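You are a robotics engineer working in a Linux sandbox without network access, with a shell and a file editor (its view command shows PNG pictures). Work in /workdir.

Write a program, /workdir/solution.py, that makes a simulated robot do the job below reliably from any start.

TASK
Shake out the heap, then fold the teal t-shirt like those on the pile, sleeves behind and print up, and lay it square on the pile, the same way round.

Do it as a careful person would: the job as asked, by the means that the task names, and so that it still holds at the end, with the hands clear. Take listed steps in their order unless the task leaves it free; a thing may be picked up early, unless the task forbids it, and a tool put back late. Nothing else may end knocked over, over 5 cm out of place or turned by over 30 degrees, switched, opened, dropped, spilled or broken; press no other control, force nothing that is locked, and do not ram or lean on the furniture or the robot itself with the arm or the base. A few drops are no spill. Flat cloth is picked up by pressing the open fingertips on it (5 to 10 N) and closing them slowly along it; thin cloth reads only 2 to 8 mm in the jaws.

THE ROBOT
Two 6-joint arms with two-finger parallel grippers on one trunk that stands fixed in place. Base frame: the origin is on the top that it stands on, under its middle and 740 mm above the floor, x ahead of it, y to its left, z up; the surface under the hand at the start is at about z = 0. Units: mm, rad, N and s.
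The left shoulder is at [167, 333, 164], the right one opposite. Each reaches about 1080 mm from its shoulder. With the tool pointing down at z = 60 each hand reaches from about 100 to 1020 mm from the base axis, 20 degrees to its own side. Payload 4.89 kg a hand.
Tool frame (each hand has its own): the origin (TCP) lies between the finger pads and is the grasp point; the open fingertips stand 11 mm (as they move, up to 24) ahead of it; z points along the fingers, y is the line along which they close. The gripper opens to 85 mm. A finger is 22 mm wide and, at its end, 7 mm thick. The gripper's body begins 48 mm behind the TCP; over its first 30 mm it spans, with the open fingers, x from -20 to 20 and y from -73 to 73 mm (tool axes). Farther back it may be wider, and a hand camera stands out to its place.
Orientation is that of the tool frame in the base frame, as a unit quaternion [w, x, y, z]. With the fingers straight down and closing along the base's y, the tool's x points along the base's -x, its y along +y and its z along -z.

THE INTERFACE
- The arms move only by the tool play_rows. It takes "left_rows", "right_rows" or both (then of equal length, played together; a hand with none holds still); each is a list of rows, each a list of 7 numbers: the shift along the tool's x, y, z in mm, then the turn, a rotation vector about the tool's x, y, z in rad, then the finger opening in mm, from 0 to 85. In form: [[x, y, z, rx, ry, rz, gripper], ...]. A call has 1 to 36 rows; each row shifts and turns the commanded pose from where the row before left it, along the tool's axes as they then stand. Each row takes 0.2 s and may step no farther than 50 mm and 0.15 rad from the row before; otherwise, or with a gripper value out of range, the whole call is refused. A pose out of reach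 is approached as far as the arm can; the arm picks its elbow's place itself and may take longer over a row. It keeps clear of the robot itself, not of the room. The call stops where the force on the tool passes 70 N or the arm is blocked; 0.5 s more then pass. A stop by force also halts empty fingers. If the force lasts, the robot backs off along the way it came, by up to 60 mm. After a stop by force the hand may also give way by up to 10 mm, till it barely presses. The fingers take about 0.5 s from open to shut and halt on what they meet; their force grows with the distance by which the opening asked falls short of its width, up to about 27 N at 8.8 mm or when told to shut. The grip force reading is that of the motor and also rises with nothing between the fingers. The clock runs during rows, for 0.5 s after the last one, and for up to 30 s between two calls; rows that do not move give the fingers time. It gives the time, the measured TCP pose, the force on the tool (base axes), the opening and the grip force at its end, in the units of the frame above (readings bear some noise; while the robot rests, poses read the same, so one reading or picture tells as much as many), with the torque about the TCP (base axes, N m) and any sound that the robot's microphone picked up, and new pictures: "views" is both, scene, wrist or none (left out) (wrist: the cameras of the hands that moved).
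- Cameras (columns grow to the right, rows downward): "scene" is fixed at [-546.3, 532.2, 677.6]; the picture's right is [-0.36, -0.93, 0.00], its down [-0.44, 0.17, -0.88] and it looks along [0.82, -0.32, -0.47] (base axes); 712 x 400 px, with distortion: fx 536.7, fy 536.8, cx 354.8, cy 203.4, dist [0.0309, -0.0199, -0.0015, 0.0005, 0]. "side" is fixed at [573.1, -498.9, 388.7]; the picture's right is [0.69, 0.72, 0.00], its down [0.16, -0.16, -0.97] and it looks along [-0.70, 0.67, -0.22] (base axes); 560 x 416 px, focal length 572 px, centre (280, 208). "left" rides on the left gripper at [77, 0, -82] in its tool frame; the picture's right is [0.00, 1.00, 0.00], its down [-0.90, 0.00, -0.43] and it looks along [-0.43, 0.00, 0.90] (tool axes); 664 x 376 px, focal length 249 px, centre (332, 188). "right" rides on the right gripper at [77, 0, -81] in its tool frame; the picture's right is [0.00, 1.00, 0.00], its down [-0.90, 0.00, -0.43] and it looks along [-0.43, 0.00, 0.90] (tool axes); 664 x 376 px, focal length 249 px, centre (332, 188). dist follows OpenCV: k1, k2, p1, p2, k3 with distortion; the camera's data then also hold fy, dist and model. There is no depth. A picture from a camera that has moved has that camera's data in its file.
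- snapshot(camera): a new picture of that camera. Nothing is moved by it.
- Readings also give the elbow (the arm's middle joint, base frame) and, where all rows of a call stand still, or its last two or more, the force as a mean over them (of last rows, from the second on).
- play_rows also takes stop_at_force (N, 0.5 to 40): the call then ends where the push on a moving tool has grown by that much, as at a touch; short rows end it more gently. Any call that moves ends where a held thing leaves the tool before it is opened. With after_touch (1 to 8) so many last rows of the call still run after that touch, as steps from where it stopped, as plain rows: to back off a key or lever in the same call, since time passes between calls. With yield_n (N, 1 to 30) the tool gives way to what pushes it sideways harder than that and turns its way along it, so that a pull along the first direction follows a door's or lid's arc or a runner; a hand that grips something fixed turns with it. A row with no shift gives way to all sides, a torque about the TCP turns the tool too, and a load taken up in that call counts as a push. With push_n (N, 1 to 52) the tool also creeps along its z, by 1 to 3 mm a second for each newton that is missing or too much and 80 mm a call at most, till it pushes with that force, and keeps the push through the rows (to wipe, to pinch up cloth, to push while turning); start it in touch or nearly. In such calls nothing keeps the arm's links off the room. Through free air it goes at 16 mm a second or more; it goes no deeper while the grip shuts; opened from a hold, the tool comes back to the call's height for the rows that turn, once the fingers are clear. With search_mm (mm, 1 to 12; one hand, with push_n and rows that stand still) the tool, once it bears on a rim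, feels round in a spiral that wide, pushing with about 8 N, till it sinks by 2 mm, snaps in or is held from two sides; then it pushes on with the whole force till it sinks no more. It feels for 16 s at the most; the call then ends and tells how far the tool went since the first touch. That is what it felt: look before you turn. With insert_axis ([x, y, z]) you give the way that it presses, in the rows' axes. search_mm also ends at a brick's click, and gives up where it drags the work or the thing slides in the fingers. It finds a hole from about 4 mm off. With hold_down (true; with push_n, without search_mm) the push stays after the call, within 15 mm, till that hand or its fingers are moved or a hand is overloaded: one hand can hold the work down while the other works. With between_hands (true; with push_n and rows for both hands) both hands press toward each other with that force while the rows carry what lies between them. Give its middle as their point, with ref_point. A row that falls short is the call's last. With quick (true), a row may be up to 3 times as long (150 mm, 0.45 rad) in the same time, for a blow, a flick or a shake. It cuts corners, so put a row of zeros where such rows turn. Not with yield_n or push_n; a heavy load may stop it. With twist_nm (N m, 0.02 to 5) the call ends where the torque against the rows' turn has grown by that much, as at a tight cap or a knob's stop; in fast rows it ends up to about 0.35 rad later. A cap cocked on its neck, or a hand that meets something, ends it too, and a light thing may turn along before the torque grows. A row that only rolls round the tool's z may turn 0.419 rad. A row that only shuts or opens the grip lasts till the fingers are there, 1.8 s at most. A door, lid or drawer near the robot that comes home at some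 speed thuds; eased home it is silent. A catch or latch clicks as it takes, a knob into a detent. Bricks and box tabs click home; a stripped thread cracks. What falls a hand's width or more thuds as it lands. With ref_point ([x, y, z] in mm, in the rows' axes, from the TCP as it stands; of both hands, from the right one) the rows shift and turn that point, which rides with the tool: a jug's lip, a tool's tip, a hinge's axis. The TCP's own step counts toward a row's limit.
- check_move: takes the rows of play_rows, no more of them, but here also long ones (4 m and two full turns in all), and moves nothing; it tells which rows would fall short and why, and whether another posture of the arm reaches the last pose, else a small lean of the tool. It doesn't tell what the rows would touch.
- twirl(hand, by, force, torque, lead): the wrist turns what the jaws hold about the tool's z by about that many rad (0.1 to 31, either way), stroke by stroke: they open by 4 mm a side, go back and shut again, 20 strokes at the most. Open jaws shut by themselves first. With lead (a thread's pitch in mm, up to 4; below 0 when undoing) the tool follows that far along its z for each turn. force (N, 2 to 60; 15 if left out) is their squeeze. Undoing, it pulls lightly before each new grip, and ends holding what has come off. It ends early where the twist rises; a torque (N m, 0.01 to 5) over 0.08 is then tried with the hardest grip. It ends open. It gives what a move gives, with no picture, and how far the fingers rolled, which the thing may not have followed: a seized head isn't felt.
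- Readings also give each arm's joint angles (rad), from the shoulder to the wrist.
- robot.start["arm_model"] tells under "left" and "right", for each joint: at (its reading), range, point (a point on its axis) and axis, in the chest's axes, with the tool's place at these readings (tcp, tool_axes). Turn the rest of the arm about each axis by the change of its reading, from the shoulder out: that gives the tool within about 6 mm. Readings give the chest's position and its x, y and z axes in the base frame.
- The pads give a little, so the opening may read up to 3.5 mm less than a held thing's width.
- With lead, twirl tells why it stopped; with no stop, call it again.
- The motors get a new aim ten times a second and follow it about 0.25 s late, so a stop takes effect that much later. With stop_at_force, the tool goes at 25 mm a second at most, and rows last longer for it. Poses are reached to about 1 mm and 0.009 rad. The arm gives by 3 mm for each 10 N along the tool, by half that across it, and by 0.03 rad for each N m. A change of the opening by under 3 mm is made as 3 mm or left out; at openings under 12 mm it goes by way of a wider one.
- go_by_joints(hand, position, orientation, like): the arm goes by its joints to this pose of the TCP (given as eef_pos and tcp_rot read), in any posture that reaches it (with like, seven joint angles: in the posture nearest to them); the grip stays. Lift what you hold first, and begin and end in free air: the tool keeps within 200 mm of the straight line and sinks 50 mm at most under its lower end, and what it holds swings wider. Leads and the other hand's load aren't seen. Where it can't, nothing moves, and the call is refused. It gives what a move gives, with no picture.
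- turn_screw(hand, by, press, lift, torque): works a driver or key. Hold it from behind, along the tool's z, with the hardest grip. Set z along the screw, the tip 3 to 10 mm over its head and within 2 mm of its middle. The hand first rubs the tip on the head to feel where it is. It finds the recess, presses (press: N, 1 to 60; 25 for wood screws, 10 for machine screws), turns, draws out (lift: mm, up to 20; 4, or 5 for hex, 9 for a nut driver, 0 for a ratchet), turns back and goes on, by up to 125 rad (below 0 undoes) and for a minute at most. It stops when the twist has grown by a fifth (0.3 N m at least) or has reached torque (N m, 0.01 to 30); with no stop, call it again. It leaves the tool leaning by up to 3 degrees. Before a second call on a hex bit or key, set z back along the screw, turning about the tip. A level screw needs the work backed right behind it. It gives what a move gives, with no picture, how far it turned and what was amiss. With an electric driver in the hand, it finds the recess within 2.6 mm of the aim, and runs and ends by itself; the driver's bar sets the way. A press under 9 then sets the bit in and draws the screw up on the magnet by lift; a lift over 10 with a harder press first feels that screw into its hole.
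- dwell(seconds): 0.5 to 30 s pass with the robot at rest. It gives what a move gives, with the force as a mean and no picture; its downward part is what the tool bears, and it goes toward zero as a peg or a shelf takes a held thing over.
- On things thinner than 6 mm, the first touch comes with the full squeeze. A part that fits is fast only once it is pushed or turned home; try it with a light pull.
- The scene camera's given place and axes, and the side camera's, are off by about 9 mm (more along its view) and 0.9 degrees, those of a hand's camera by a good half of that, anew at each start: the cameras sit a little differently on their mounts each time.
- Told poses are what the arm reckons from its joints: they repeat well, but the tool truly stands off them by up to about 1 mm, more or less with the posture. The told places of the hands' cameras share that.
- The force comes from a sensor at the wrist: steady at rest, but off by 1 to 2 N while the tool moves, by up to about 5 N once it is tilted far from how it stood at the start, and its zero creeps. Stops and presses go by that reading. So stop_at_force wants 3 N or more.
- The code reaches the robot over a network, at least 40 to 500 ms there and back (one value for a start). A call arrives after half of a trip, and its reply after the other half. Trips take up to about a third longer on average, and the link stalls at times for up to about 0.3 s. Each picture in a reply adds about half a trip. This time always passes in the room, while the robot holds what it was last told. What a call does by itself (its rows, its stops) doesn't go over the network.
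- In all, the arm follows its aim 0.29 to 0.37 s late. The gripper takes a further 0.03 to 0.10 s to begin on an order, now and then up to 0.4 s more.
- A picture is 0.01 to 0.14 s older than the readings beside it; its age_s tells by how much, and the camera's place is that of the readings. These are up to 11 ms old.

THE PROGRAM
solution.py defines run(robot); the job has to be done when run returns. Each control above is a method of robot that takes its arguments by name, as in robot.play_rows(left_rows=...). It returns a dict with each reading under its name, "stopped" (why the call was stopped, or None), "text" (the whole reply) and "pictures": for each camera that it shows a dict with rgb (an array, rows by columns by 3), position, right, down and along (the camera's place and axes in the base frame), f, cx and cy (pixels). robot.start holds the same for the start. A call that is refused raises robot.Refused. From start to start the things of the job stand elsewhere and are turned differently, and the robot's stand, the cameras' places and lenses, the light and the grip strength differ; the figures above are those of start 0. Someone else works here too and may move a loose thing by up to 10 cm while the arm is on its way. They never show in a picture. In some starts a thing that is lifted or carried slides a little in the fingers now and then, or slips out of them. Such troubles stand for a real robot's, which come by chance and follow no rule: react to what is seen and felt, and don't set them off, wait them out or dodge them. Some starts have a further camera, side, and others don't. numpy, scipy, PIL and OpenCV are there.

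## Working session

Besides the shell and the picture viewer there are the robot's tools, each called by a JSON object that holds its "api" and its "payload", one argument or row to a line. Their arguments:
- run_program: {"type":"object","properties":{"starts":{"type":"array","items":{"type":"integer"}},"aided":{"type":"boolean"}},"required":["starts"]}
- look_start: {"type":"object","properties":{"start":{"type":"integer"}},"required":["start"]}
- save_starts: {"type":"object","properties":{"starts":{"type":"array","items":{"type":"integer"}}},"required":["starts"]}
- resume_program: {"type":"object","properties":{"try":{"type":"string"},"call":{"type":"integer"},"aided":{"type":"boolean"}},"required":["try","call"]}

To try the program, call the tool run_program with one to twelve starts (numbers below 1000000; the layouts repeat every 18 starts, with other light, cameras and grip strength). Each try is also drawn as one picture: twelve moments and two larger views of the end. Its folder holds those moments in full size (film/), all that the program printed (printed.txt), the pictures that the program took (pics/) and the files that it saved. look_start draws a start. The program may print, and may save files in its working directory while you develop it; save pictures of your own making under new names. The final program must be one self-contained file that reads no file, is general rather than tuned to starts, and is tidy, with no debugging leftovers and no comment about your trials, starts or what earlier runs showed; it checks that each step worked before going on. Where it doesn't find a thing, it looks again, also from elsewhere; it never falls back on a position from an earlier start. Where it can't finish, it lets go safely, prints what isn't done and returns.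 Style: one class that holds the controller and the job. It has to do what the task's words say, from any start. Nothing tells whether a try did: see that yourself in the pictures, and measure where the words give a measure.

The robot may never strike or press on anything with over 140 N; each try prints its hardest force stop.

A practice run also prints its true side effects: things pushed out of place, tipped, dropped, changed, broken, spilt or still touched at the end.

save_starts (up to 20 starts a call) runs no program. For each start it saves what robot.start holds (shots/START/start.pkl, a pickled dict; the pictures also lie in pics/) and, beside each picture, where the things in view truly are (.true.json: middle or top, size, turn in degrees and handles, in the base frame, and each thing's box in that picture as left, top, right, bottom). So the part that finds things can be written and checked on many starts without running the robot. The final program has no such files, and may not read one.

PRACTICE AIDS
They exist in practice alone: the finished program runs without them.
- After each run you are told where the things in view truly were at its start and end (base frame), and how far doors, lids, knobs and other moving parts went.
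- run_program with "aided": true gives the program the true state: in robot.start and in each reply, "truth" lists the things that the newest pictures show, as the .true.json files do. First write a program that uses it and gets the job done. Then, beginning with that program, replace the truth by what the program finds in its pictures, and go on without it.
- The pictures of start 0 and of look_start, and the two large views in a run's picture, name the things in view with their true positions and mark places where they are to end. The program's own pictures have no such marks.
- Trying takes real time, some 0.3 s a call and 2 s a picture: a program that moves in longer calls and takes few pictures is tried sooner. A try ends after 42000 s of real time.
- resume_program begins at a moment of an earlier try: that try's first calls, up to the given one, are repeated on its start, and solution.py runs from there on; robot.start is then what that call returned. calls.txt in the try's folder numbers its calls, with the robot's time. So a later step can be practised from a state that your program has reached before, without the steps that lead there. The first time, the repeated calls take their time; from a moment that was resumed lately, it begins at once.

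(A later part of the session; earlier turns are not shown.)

View /workdir/tmp/m.png

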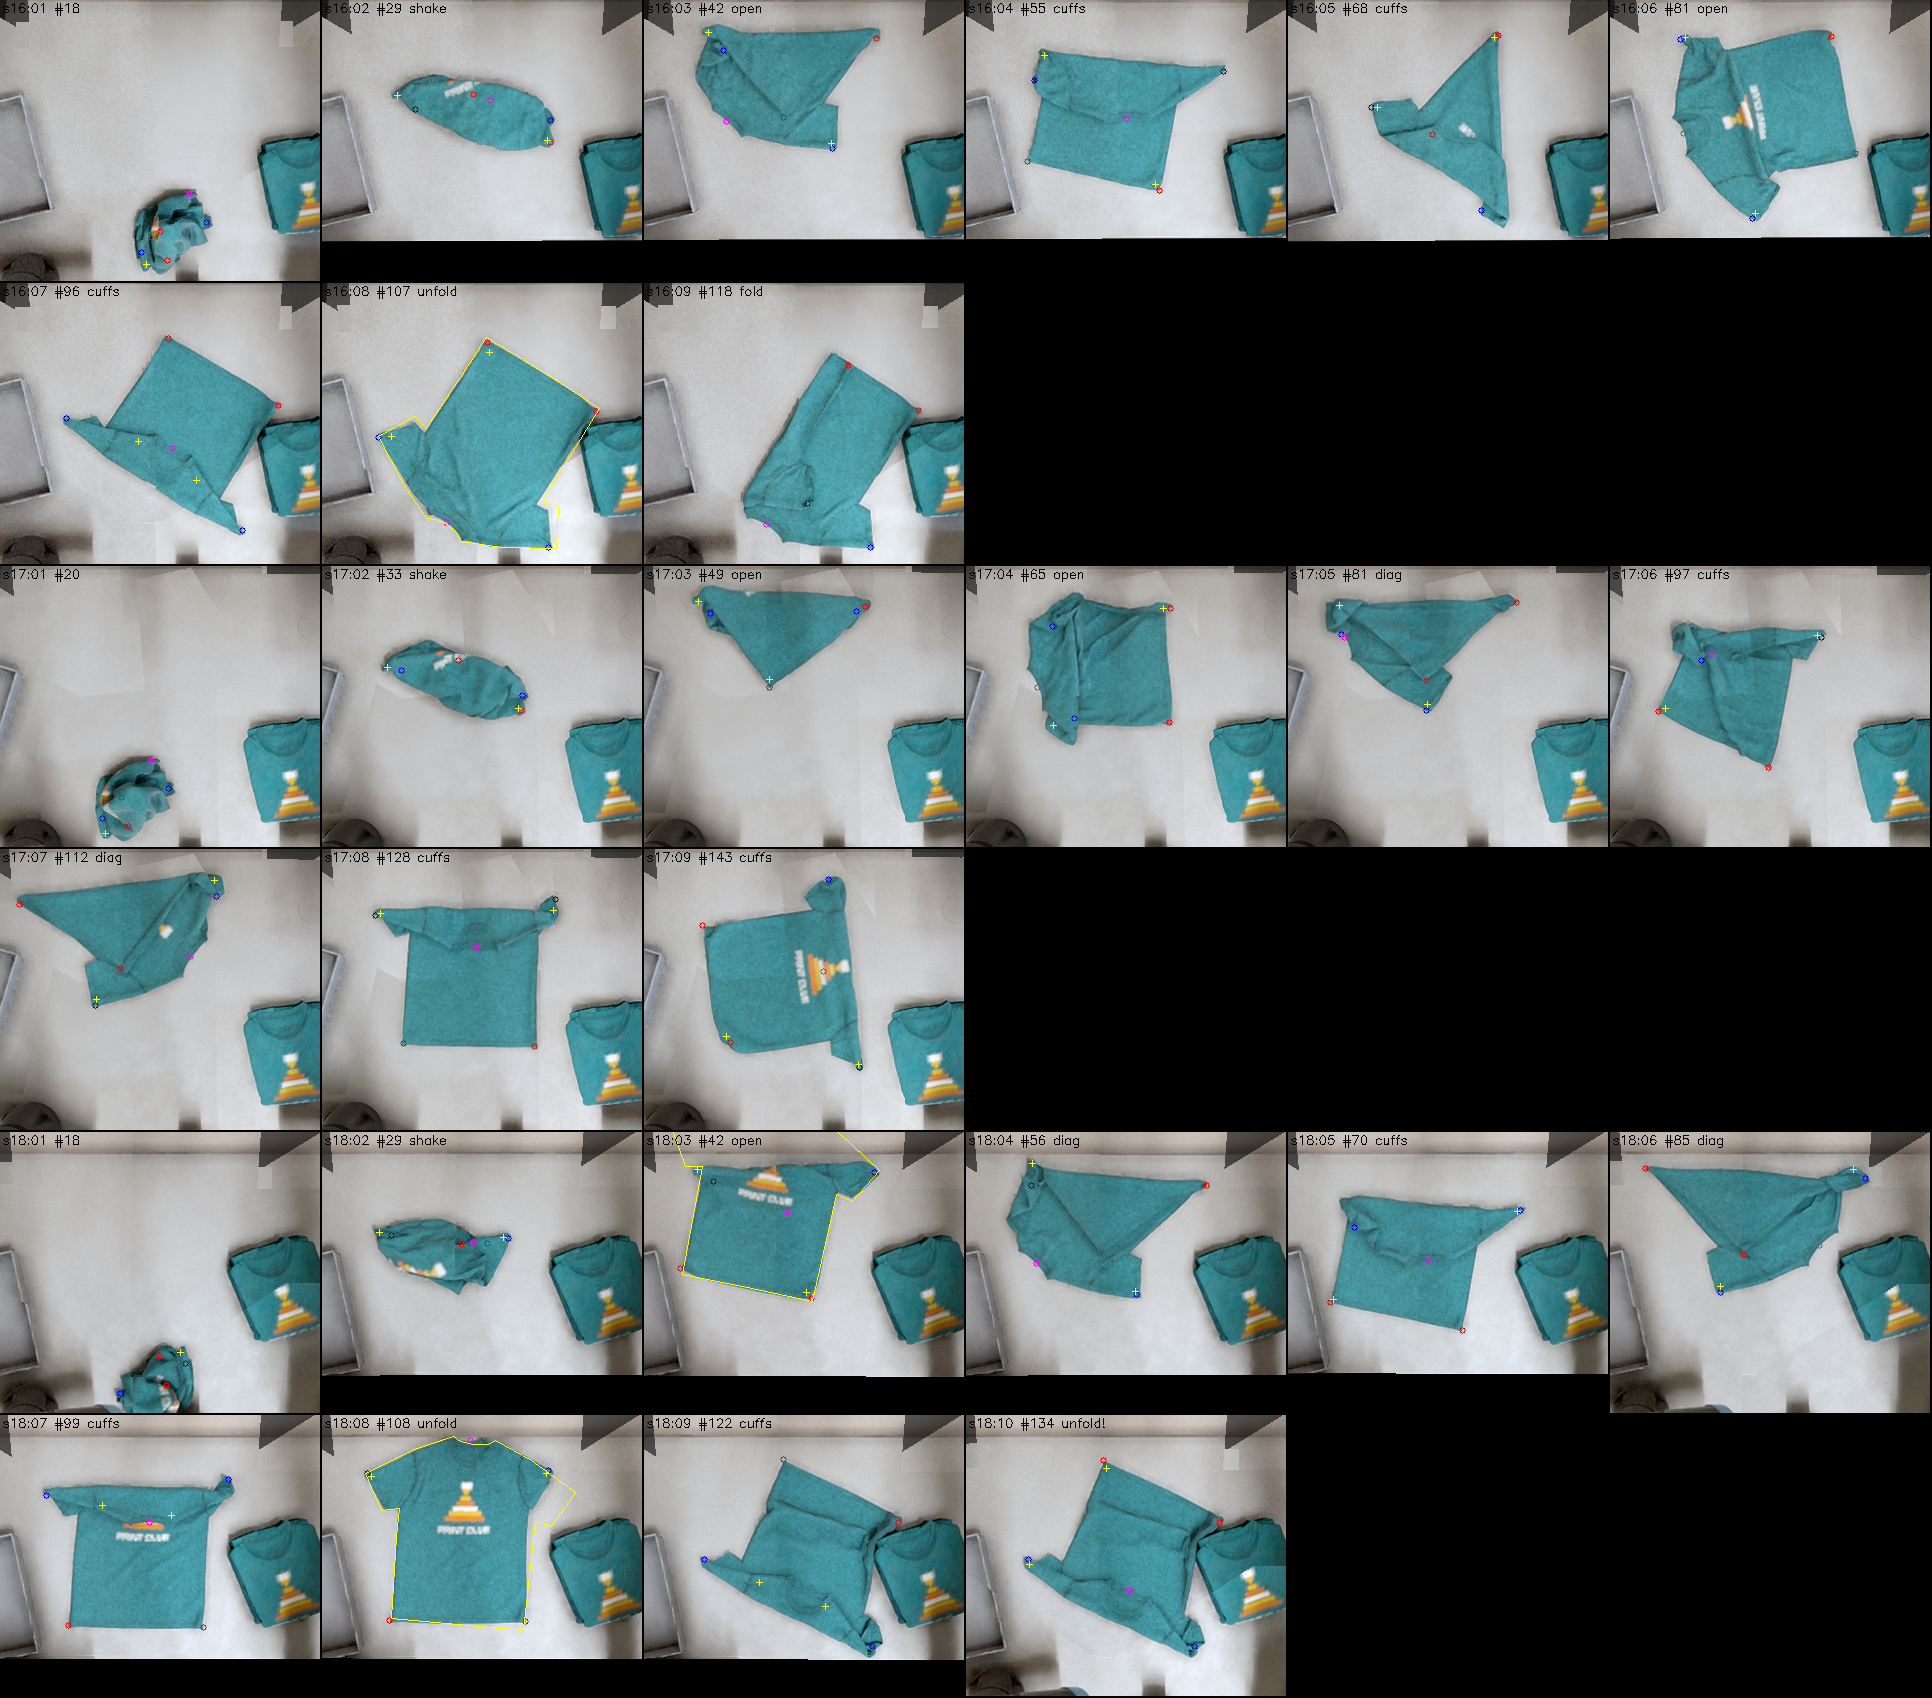

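View /workdir/tmp/m2.png

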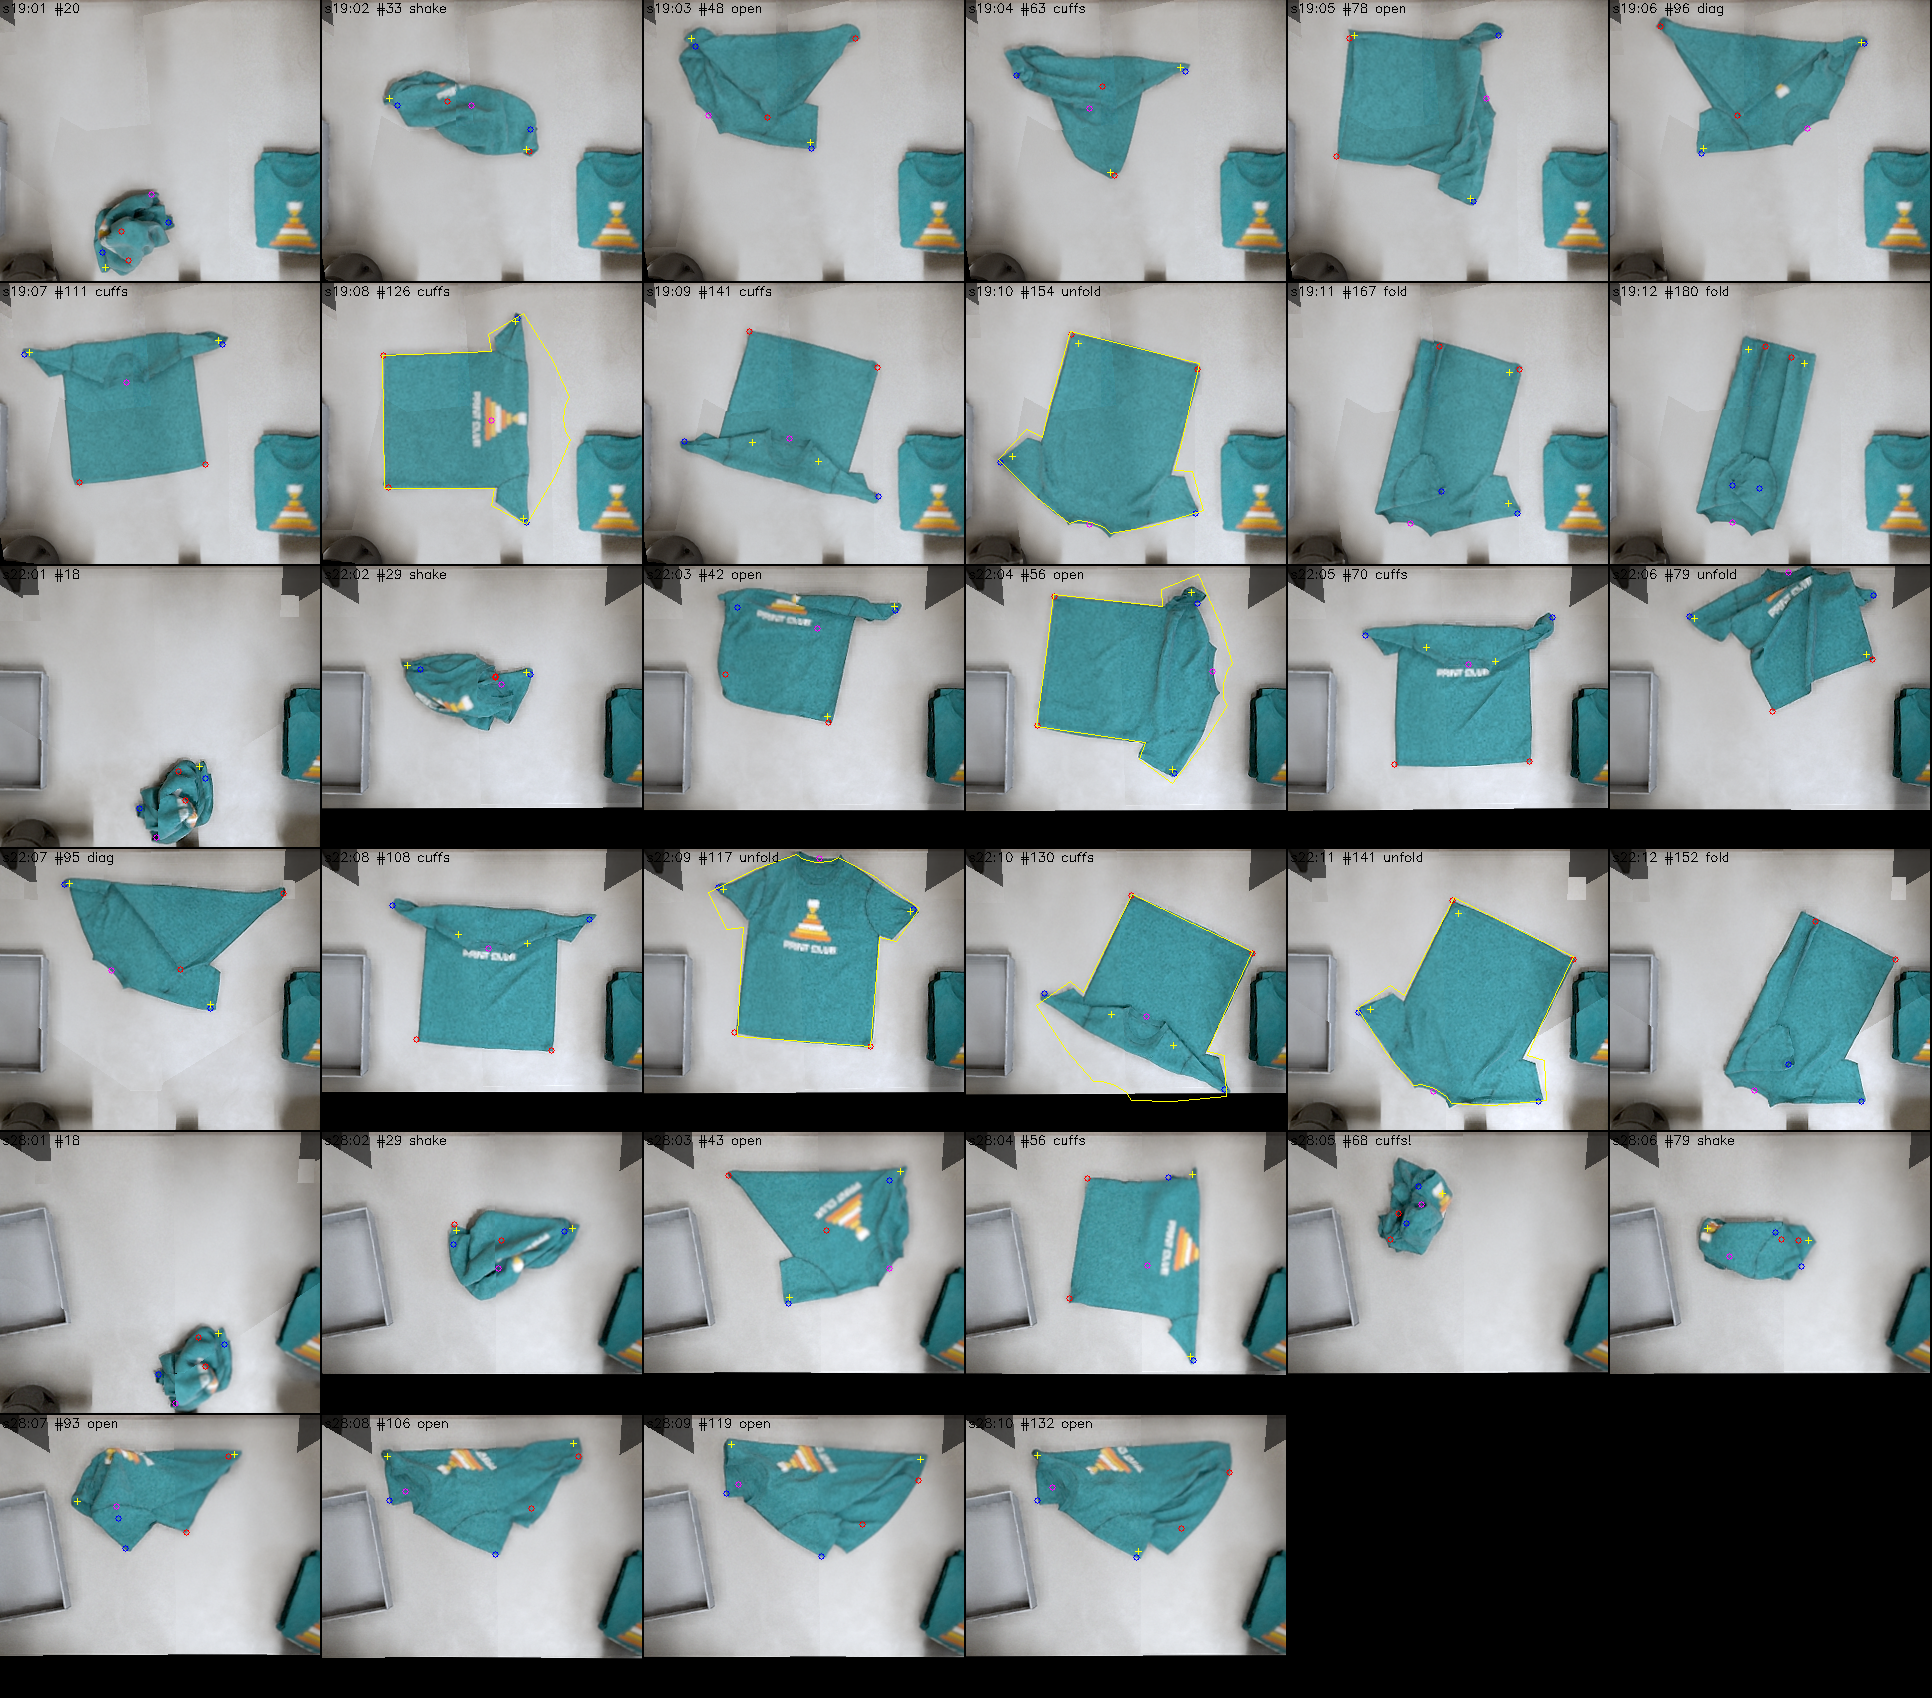

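```bash
cd /workdir; for s in 18 19 21; do echo == $s; grep -v "^   T" runs/021_start$s/log.txt | grep -B7 -A2 "^TROUBLE" | cut -c1-330 | sed 's/ M\[[^]]*\]//g' | head -24; done; echo == 22;  grep -v "^   T" runs/021_start22/log.txt | grep -B7 "^TROUBLE" | cut -c1-200| head -9;  PAD=1 XR="(60,790)" YR="(-330,560)" python3 dev/looks.py tmp/m.png 6 2.8 runs/021_start21 runs/021_start15:1,2,3,4,5,6,7,8,9,10 runs/021_start43:1,2,3,4,5,6,7,8,9,10,11
```

```text
== 18
flap ([0.24, 0.12], [[127.0, 90.0], [129.0, -90.0], [201.0, 90.0], [220.0, -90.0]]) up False
>> unfold
PINCH ('left', [353, 200, 0, -115, 0, 0, 0]) ('right', [293, 29, 0, 65, 0, 0, 0])
#125 t=269.8 w=4994  l:[365.4,192.8,27.4,-115.4,-0.3,-0.0] F[0.8,1,0.7] g27.6 r:[304.1,22.6,26.7,64.8,-0.3,-0.2] F[-0.4,0.1,0.1] g27.6
#126 t=272.1 w=5051 stopped in row 5 (right hand): the force l:[366.7,193.5,4.8,-115.3,-0.2,-0.1] F[0.2,0.4,2.3] g27.6 r:[306.1,23.5,5,64.8,0.4,0.2] F[-1.3,-0.3,2.5] g27.6
#127 t=274.7 w=5144  l:[354.8,199.3,4.8,-114.7,0.8,0.1] F[1.9,-1.2,7.5] g6.9 r:[293.9,29.6,5,64.8,-0,0.3] F[1.1,-0.1,7.4] g6.4
#128 t=276.3 w=5189 stopped in row 4 (right hand): the held  l:[321.4,216.8,41.6,-115.4,5.9,-2.9] F[0.8,0.6,0.3] g0.0 r:[248.2,46.3,53.6,64.8,5.9,-3.2] F[0,-0.3,-0.9] g0.0
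TROUBLE stopped in row 4 (right hand): the held thing left the tool; the commanded pose is now the measured one
#129 t=277.9 w=5190  l:[320.8,217.1,53.8,-115.4,5.8,-2.8] F[0.7,0.5,-0.2] g50.4 r:[247.6,46.3,65.7,64.8,5.7,-3.2] F[-0.8,-0.4,-0.4] g50.0
#130 t=279.5 w=5192  l:[321.1,216.8,160.5,-115.3,5.9,-2.9] F[0.5,0.8,0.1] g50.4 r:[247.1,45.9,160.6,64.8,5.7,-3.2] F[-0.2,-0.4,-0.4] g50.0
--
#140 t=294.4 w=5320  l:[402.8,335.9,0.6,62.1,0.1,0.1] F[0.7,-0.6,6.7] g4.1 r:[652.3,133.9,3.2,22.5,0.4,-0.2] F[1,-0.4,7.5] g3.6
#141 t=297.4 w=5392  l:[424.2,304.5,507.7,74.4,0.4,0.2] F[0.2,0.6,-0.2] g4.1 r:[426.4,-16.4,507.3,-77.5,-0.3,0.4] F[0.2,0.6,-0.6] g3.6
#142 t=300.3 w=5440 stopped in row 5 (left hand): the force  l:[424.4,342.8,507.7,74.5,0.2,0.1] F[0.5,-1.1,0.0] g4.1 r:[426.6,-54.2,507.7,-77.4,-0.4,0.3] F[-0.3,1.8,-0.1] g3.6
#143 t=302.2 w=5473  l:[423.9,343.2,507.6,74.5,0.2,0.3] F[0.2,-2.1,-0.4] g4.1 r:[426.2,-54.3,507.4,-77.3,-0.3,0.1] F[-0.4,2.3,-0.1] g3.6
run 517 of 470
#145 t=308.5 w=5598  l:[663.1,336.4,12.2,74.3,-0.2,-0.1] F[-0.2,-0.6,0.1] g4.1 r:[664.6,-49.9,12.2,-77.7,-0.3,0.1] F[-0.6,1,-0.4] g3.6
#146 t=311.4 w=5631  l:[674.5,344.9,57.5,59.2,12,0.1] F[0.6,0.4,-0.4] g30.4 r:[676.3,-57.6,57.3,-64.2,14.6,-0.3] F[-0.6,-0.2,-0.9] g29.3
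TROUBLE the shirt could not be spread out
#147 t=313.1 w=5633  l:[675.4,344.8,160,59.2,12,0.1] F[0.4,0.6,0.0] g30.4 r:[675.7,-57.3,160.8,-64.2,14.6,-0.3] F[-0.1,0.4,-1.0] g29.5
RESULT the shirt doesn't lie folded on the pile (the shirt could not be spread out)
== 19
#205 t=360.4 w=5610  l:[228.1,242.3,304.5,-109.2,4.3,-5.7] F[0,-0.7,-0.1] g7.2 r:[186.3,89.5,304.9,-101.7,3.4,8.1] F[1.3,0.4,-0.4] g7.6
#206 t=363.2 w=5670  l:[272.2,27.1,308.7,-101.7,11.8,-6.7] F[-0.1,-1.9,0.2] g7.2 r:[250.2,-133,308.4,-94.2,10.5,6.8] F[0.7,2.4,-0.2] g7.6
NOT PERMITTED
run 204 of 197
#209 t=366.0 w=5750  l:[397.7,-194,307.7,-38.6,20.3,-0.3] F[-0.8,-5.5,-0.9] g7.2 r:[401,-353.2,308.7,-52.3,20.3,0.6] F[1.5,6.5,-0.7] g7.6
#210 t=369.2 w=5835  l:[194.3,-195.4,87.3,-24.6,0.4,-19.9] F[-1.4,-6.8,0.6] g7.2 r:[194.7,-353,87.3,-51.6,6,-29.7] F[0.8,8,1.0] g7.6
#211 t=372.5 w=5921  l:[158.7,-193.7,79.5,-21.5,-4.9,-26.9] F[-0.2,0.7,1.0] g29.6 r:[162.9,-354.6,78.8,-51,7.1,-33.7] F[-0.6,0.6,1.6] g30.0 right hand out of reach, approached as far as the arm can: row 6 (row 6: the arm would meet the robot's body; short by 5.0 mm and 0.035 rad)
TROUBLE a hand fell short
#212 t=373.8 w=5944  l:[159.1,-194.2,160.1,-21.5,-4.9,-26.9] F[-1.2,0.7,0.6] g29.3 r:[162.1,-354.1,158.9,-50.8,7,-33.5] F[-3,0.3,-1.1] g30.0
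#214 t=376.2 w=5948  l:[448.3,286.7,490.7,0.3,-9.1,-0.1] F[0.1,0.2,0.0] g85.1 r:[449.1,7.3,489.4,-0,-9.1,-0.5] F[-0.2,-1.3,0.1] g85.1
#216 t=378.1 w=5950  l:[388.8,58.2,418.5,-0.1,-18,-12.9] F[-0.6,0.9,0.9] g85.1 r:[390.1,-271.6,419.1,-0.1,-17.7,0.5] F[1.5,-2,0.7] g85.1
pile [267.7, -275.1] -2.6 237.4 220.7 86.5 wall 786.0 site [180.0, 190.0] -16.0 middle 150.9
#218 t=380.8 w=5953  l:[339.5,341.1,486.6,-0.1,-23.9,-1.5] F[-0.8,0.7,0.9] g85.1 r:[339.6,-39.2,488.5,0.2,-23.7,-0.5] F[1.7,-2.5,0.2] g85.1
#220 t=383.0 w=5956  l:[519.7,451,491.1,-0,-9.1,0.8] F[0.1,-0.2,0.1] g85.1 r:[519.8,-149.9,488.8,-0.5,-9.5,0.4] F[1,-0.7,0.5] g85.1
TROUBLE the shirt isn't to be seen
#221 t=384.6 w=5957  l:[520,451.1,491.7,-0,-9.1,0.8] F[0.2,-0.1,0.1] g85.1 r:[519.7,-150,488.8,-0.3,-9.5,0.4] F[0.8,-1,0.2] g85.1
RESULT the shirt doesn't lie folded on the pile (the shirt isn't to be seen)
== 21
hem (14, [811.0, 99.0], 152)
shirt [818.7, 120.4] 155 0.3
misfit [] 88080.0 56404.0 940.0
flap None up False
>> lay_by_diagonal
PINCH ('right', [585, -36, 0, 100, 0, 0, 0]) ('left', [466, 465, 0, 87, 2, 36, 0])
#59 t=109.6 w=1860 stopped in row 6 (left hand): the force  l:[464.8,465.5,50.5,87.3,0.1,36.2] F[-0.5,0.3,0.5] g38.0 r:[582.2,-36.8,41.5,99.7,-1.5,-0.2] F[-0.2,-0.3,0.1] g38.5
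TROUBLE stopped in row 6 (left hand): the force on the tool passed its limit at 90 N (the readings are from after the stop); the commanded pose is now the measured one
#60 t=111.0 w=1861  l:[464.5,464.9,160.3,87,0.3,35.9] F[-0.1,0.4,0.2] g37.5 r:[582.3,-36.7,161.1,99.7,-1.4,-0.2] F[-0.1,-0.3,0.3] g38.5
#62 t=113.0 w=1863  l:[450.4,319.5,489.9,0.2,-8.7,0.2] F[-0.4,0.5,-0.2] g85.2 r:[448.8,39.1,489.7,-0.2,-8.7,0.0] F[-0.8,-0.4,0.6] g85.2
--
>> lay_by_diagonal
PINCH ('right', [585, -36, 0, 99, 0, 0, 0]) ('left', [466, 465, 0, 87, 2, 36, 0])
#65 t=115.9 w=1866  l:[464.3,463.1,26.9,86.6,1.8,36.0] F[0.1,0.1,0.6] g38.0 r:[584.1,-35.5,19.9,99.3,-0.6,-0.1] F[-0.2,-0.1,0.6] g38.5
#66 t=117.8 w=1908 stopped in row 5 (left hand): the force  l:[466,464.2,8.9,87,1.8,36.0] F[-0.9,0.3,3.2] g38.5 r:[585.2,-36.1,0.7,99.3,-0,0.2] F[-0.2,-0.1,0.3] g38.5
#67 t=120.8 w=1985  l:[465.2,467,9.6,86.8,2.3,35.9] F[0.9,0.9,8.8] g7.5 r:[585.6,-35.5,0.4,99.4,0.2,0.0] F[-0.5,0.2,5.2] g4.0
#68 t=123.4 w=2054  l:[426.6,433.2,506.9,69.2,0.1,0.1] F[-0.3,-0.5,-0.5] g6.5 r:[424.4,-74.2,507.7,89,-0.1,-0.1] F[0.2,0.2,-0.4] g4.0
#69 t=125.5 w=2100 stopped in row 4 (left hand): the held t l:[427,470.4,507.1,69.2,-0.2,-0.1] F[-0.3,-0.5,0.4] g0.0 r:[425.3,-111,507.8,89,-0.1,-0.1] F[-0.3,-0.3,-0.5] g4.0
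TROUBLE the fingers hold no cloth
#70 t=128.2 w=2166  l:[427.5,469.7,110,69.2,-0.2,-0.1] F[-0.1,-0.1,0.5] g0.0 r:[424.8,-110.8,109.8,89,-0.1,-0.1] F[-0.1,0,0.1] g4.0
#71 t=129.6 w=2197  l:[427.6,469.8,122.8,69.3,-0.1,-0.1] F[-0.1,-0.4,-0.1] g50.8 r:[424.8,-110.9,121.7,89,-0.1,-0.1] F[-0.5,0.1,0.1] g50.0
--
#173 t=296.9 w=5785  l:[608.4,375.2,-0.2,90.6,0.2,0.0] F[0.1,1.2,5.4] g5.2 r:[600.2,-101.6,1.9,88.1,0.2,-0.1] F[-0.7,1.1,7.0] g4.5
#174 t=299.4 w=5830  l:[401.7,417.1,507.7,90.2,-0.1,-0.1] F[-0.3,-0.2,-0.2] g5.2 r:[400.6,-59.9,507.9,90.1,-0.1,-0.1] F[-0.4,0.2,-0.5] g4.5
== 22
#150 t=283.5 w=5193  l:[450.8,214.9,489.2,-0.3,-8.9,-0.1] F[0.1,0.5,0.1] M[-0.12,0.02,0.01] g84.8 r:[450.5,-66.8,489.7,0.1,-9.2,0.2] F[-0.4,0.6,0.3] M[-0.09,-0.07,-0.02] g84.8
#152 t=285.3 w=5196  l:[340.5,264.4,490.9,0.4,-23.8,-0.2] F[1.2,1,1.3] M[-0.19,0.02,0.03] g84.8 r:[340.2,-114.8,490.7,0,-23.5,0.3] F[0.2,-0.1,1.2] M[0.01,-0.02,-0.06] g84.8
dump 12 fold
LOOK area 135284.0 open 0.7 top 27.0 ink 0
misfit ['left'] 1416.0 8.0 0.0
edges [100, 102, 103, 101, 101] [-139, -263, -169, -174, -174]
>> fold_side
TROUBLE the shirt lies out of reach
--
```

View /workdir/tmp/m.png

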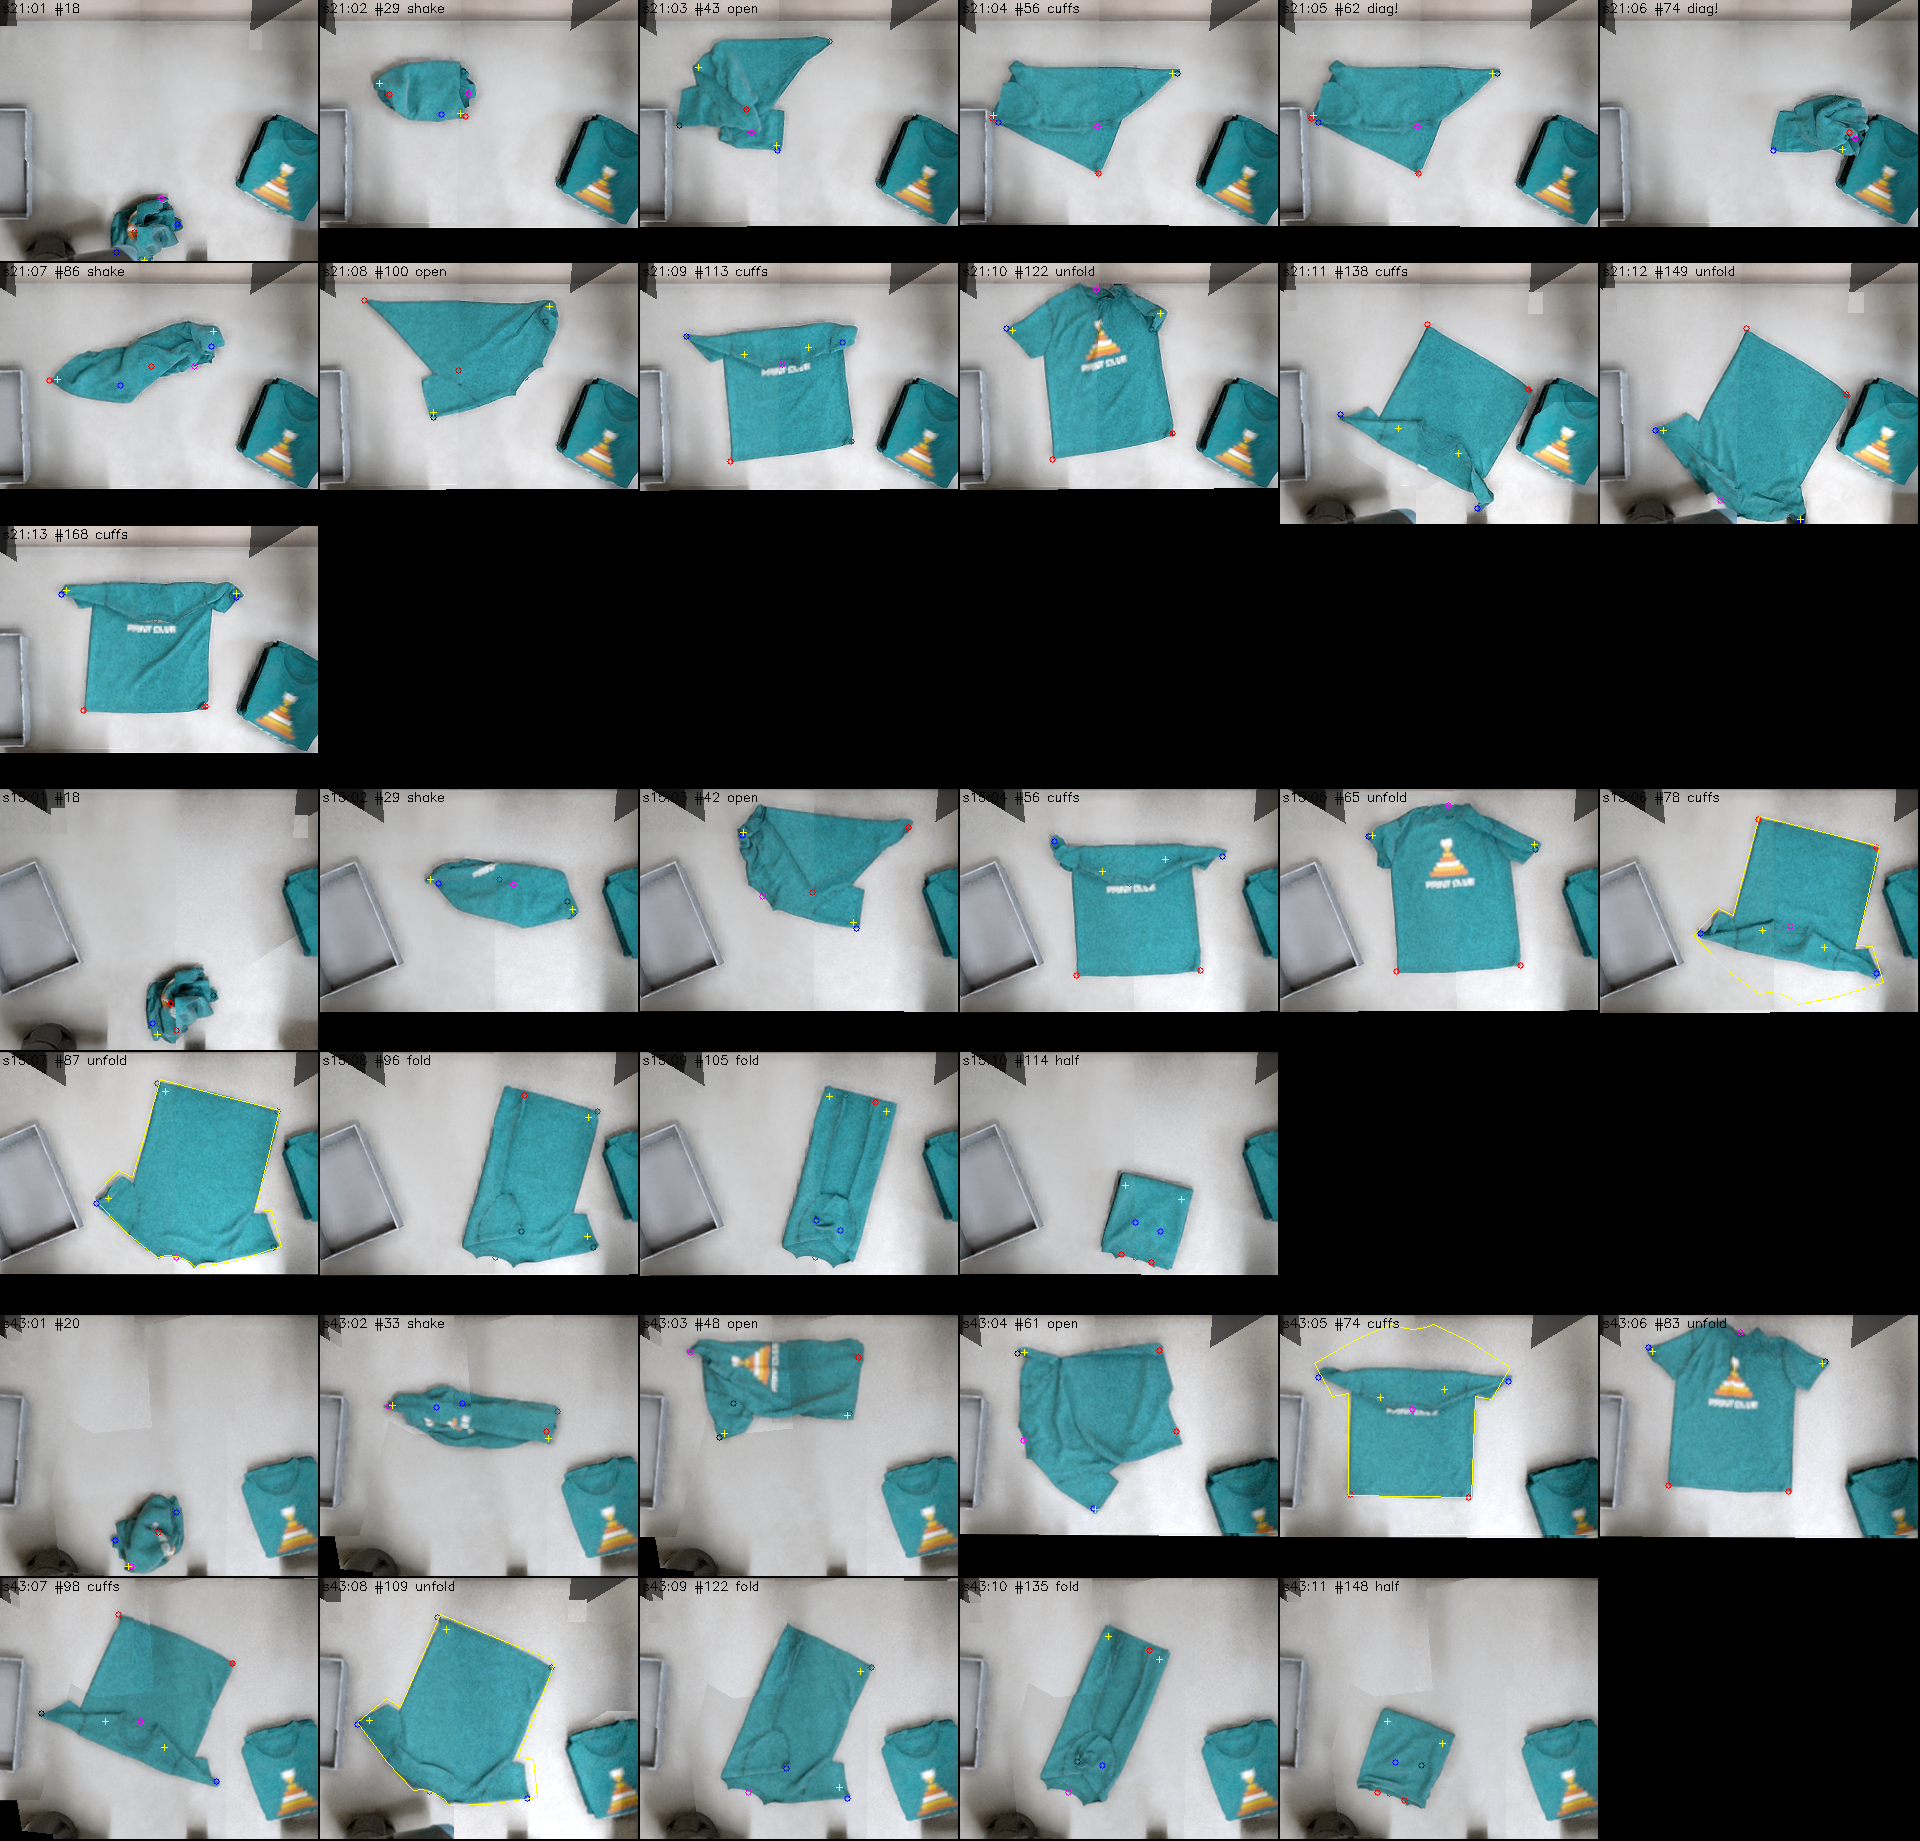

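```bash
cd /workdir; for s in 12 13 14 15 43; do echo == $s; grep -v "^   T" runs/021_start$s/log.txt | grep -A12 ">> put_on_pile" | grep "^#" | sed -n '3,8p' | cut -c1-300 | sed 's/ M\[[^]]*\]//g; s/ w=[0-9]*//'; done; echo; for d in runs/021_start*; do grep -v "^   T" $d/log.txt | grep -A6 ">> unfold" | grep -E "g[0-9]\.[0-9] r" | sed -E 's/.* (g[0-9.]+) r:.* (g[0-9.]+).*/\1,\2/' | tr '\n' ' '; echo $d; done
```

```text
== 12
#114 t=229.7  l:[386.4,151.7,7.2,-97.9,-17.5,2.3] F[-1.2,-0.2,7.9] g8.8 r:[359,-7,6.5,81.6,-17.6,2.9] F[1.1,0.6,6.3] g7.6
#115 t=232.1  l:[240.1,176.2,295.7,-97.6,5,1.2] F[-0.1,-0.6,-0.1] g8.4 r:[212,16,297.2,82.4,4.6,0.8] F[0.7,0.8,0.7] g7.2
#116 t=234.1  l:[326.7,-38.3,299.8,-92.6,12.4,0.6] F[-0.1,-0.9,0.4] g8.4 r:[314.4,-199.6,300.3,87.5,12.8,0.4] F[1.2,1.9,0.1] g7.2
#118 t=237.4  l:[504.3,-252.3,302.4,-89.1,20.2,-0.2] F[0.4,-0.3,0.2] g8.0 r:[505,-414.4,298.5,89.8,19.7,0.3] F[1.6,2.7,0.2] g7.2
#119 t=240.4  l:[293.8,-254.7,79.5,-91.2,12.6,-7.4] F[1,-0.5,2.5] g8.4 r:[296.6,-416.2,78.1,101,4.9,-14.8] F[2.3,1.3,1.8] g7.2
#120 t=243.4  l:[249.7,-254.2,123.4,-100.6,-5.9,-12.1] F[0.4,-0.5,-0.2] g30.4 r:[252.4,-415.5,123.2,95.4,1.3,-23.6] F[1,0.2,-0.1] g29.2
== 13
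#135 t=222.1  l:[402.3,129.4,7.8,-91.7,-17.6,0.3] F[-2.1,-2,9.1] g7.7 r:[403.9,-36.2,5.9,88.1,-17.7,1.1] F[0.6,0.1,7.6] g7.7
#136 t=224.2  l:[251.8,129.8,300.1,-92.4,4.9,1.0] F[0.4,-0.8,-0.8] g7.2 r:[253.3,-38.7,301.9,88.1,4.8,0.5] F[0.4,-0.4,-1.0] g7.2
#137 t=225.9  l:[302.3,-80.3,304.9,-91.1,12,0.9] F[-0.2,-0.6,-0.2] g6.7 r:[305.2,-248.1,303.7,88.5,12.4,1.0] F[0.1,-0.2,-0.5] g7.2
#139 t=228.1  l:[443.9,-284.5,304.2,-63.7,20.3,1.0] F[0.4,-0.9,-0.4] g6.7 r:[450.2,-453.6,303.8,105.5,20,0.7] F[0.5,0.2,-0.5] g7.2
#140 t=231.1  l:[231.7,-296.5,82.1,-71.8,-5.5,-27.6] F[0.8,-3.2,1.3] g6.7 r:[237.2,-461.1,83.1,109.6,-9.8,-37.8] F[1.3,1.3,5.5] g6.7
#141 t=236.3  l:[177.8,-298.2,126.5,-65.9,-39.9,-42.4] F[-0.7,-2.1,0.7] g29.1 r:[183.1,-464.1,125.4,126,-8.1,-49.5] F[-0.5,-1,3.1] g28.5
== 14
#141 t=275.4  l:[381.9,269.4,7,-123,-15.1,9.9] F[-1.6,-1.7,9.6] g7.9 r:[295.1,126.9,6.3,56.9,-14.8,10.4] F[0.9,0.4,7.1] g8.2
#142 t=278.6  l:[254.1,348.3,301.7,-128.3,1.4,-0.2] F[-0.6,-0.3,0.3] g7.3 r:[166.4,204.2,301,54.2,4.3,1.1] F[-0.2,0.5,-1.3] g7.6
#143 t=280.7  l:[284.9,98.7,305.2,-124.1,9.4,-4.7] F[-0.2,-0.1,0.0] g7.3 r:[202.4,-48,305.3,57.1,11.2,-3.8] F[-1.1,0.7,-1.0] g7.6
#145 t=283.1  l:[403.2,-191.5,306.2,-128,17.6,-9.1] F[-1.3,0.2,-0.2] g7.3 r:[323.3,-342.4,306.9,66.1,17.9,-9.4] F[-0.1,1.6,-0.9] g7.6
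#146 t=286.2  l:[213.3,-93.2,80.1,-128.5,18.3,-9.6] F[-0.1,-0.4,0.9] g7.3 r:[133.8,-243.3,80.5,66,15,-15.8] F[0.4,0.8,0.4] g7.6
#147 t=290.1  l:[174.7,-73.1,124.8,-122.9,-2.6,0.8] F[-0.5,-0.1,0.0] g29.0 r:[95.2,-222.1,125.7,71.7,-4.4,-9.2] F[-0.3,0.6,-0.3] g29.7
== 15
#121 t=220.5  l:[426.8,92.9,7.1,-104.5,-17.1,4.6] F[0,-1.6,9.7] g9.2 r:[388.2,-63.6,6.9,75.4,-17.3,4.7] F[-1.7,1.2,8.6] g7.6
#122 t=222.7  l:[282.1,129.1,298.5,-104.3,4.2,5.2] F[0.4,-1.5,0.2] g8.0 r:[243.1,-27.6,298.8,75.1,4.6,4.9] F[0.2,-0.1,-0.4] g7.2
#123 t=225.5  l:[376,-65.1,302.8,-90.2,12,5.4] F[0.1,-0.3,-0.3] g8.0 r:[379.6,-227.7,302.1,90.2,12,5.1] F[0.2,0.3,-0.1] g7.2
#125 t=227.7  l:[556.9,-239.3,302.4,-75.1,19.4,5.6] F[-0.4,-0.9,0.2] g7.6 r:[602.4,-395.5,301.5,101.2,19,5.9] F[0.1,0.1,0.1] g6.8
#126 t=231.8  l:[356.4,-299,82.1,-79.4,15.4,-2.2] F[0.7,-0.6,0.8] g7.6 r:[400.4,-454,80.4,99.4,19.4,-2.2] F[0.9,0.9,0.4] g7.2
#127 t=234.1  l:[304.5,-313.9,127,-68.1,-4.7,-8.4] F[0.3,-0.6,0.3] g29.6 r:[347.7,-469.4,126.9,93.6,1.6,-8.3] F[-0.1,0.7,0.3] g29.2
== 43
#155 t=270.5  l:[397.1,253.2,6.6,-112.2,-16.7,6.8] F[0.3,-1.9,6.7] g8.5 r:[336.6,102.5,7.1,67.6,-16.5,7.1] F[0.9,1.6,8.5] g8.5
#156 t=273.4  l:[264.3,309.3,294.2,-113,5,5.9] F[-0.2,-1.2,0.1] g7.5 r:[200.5,155.8,292.3,67.4,5,5.9] F[0.8,0.4,-0.5] g7.5
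#157 t=276.1  l:[269.6,78.9,296.4,-92.1,12.1,6.1] F[0.6,-0.4,0.2] g7.2 r:[263.5,-86,297.8,87.7,12.1,5.9] F[0.4,0.8,-1.0] g7.5
#159 t=278.1  l:[359.6,-136.9,296.7,-43.1,19.1,5.7] F[0.9,-0.8,0.5] g7.2 r:[412.3,-293,296.5,111.7,19.2,5.5] F[-0.2,1.1,-0.1] g7.5
#160 t=281.5  l:[163.6,-196.1,81.7,-42.5,6.3,-14.8] F[2.7,0.4,1.6] g7.2 r:[215.2,-349.6,82.2,115.2,6,-24.6] F[0.6,2.5,1.2] g7.5
#161 t=285.7  l:[111.7,-212.6,126.8,-39.7,-6.4,-31.5] F[1.8,1.3,0.7] g29.6 r:[163.3,-366,125.7,135.7,2.7,-37.6] F[-0.3,2.4,-0.1] g29.6

g2.8,g6.0 g2.8,g4.0 runs/021_start12
g2.9,g1.9 g1.6,g1.9 g2.4,g3.5 g2.4,g3.5 runs/021_start13
g4.0,g2.0 g2.0,g2.0 g3.6,g3.6 g3.6,g3.3 runs/021_start14
g6.8,g2.4 g2.4,g2.4 g2.0,g5.6 g2.0,g3.6 runs/021_start15
g2.4,g2.4 g2.4,g2.4 runs/021_start16
runs/021_start17
g2.0,g7.6 g2.0,g2.0 g6.9,g6.4 g0.0,g0.0 runs/021_start18
g6.8,g6.1 g6.5,g6.1 runs/021_start19
g6.5,g5.5 g2.0,g2.8 g6.0,g6.8 g2.5,g3.5 g5.2,g4.5 g5.2,g4.5 runs/021_start21
g4.9,g4.0 g4.9,g4.0 g3.6,g2.0 g3.2,g1.3 g2.3,g5.2 g2.3,g4.9 runs/021_start22
runs/021_start28
g2.9,g2.9 g2.3,g2.9 g6.4,g6.0 g2.3,g3.6 runs/021_start43
```

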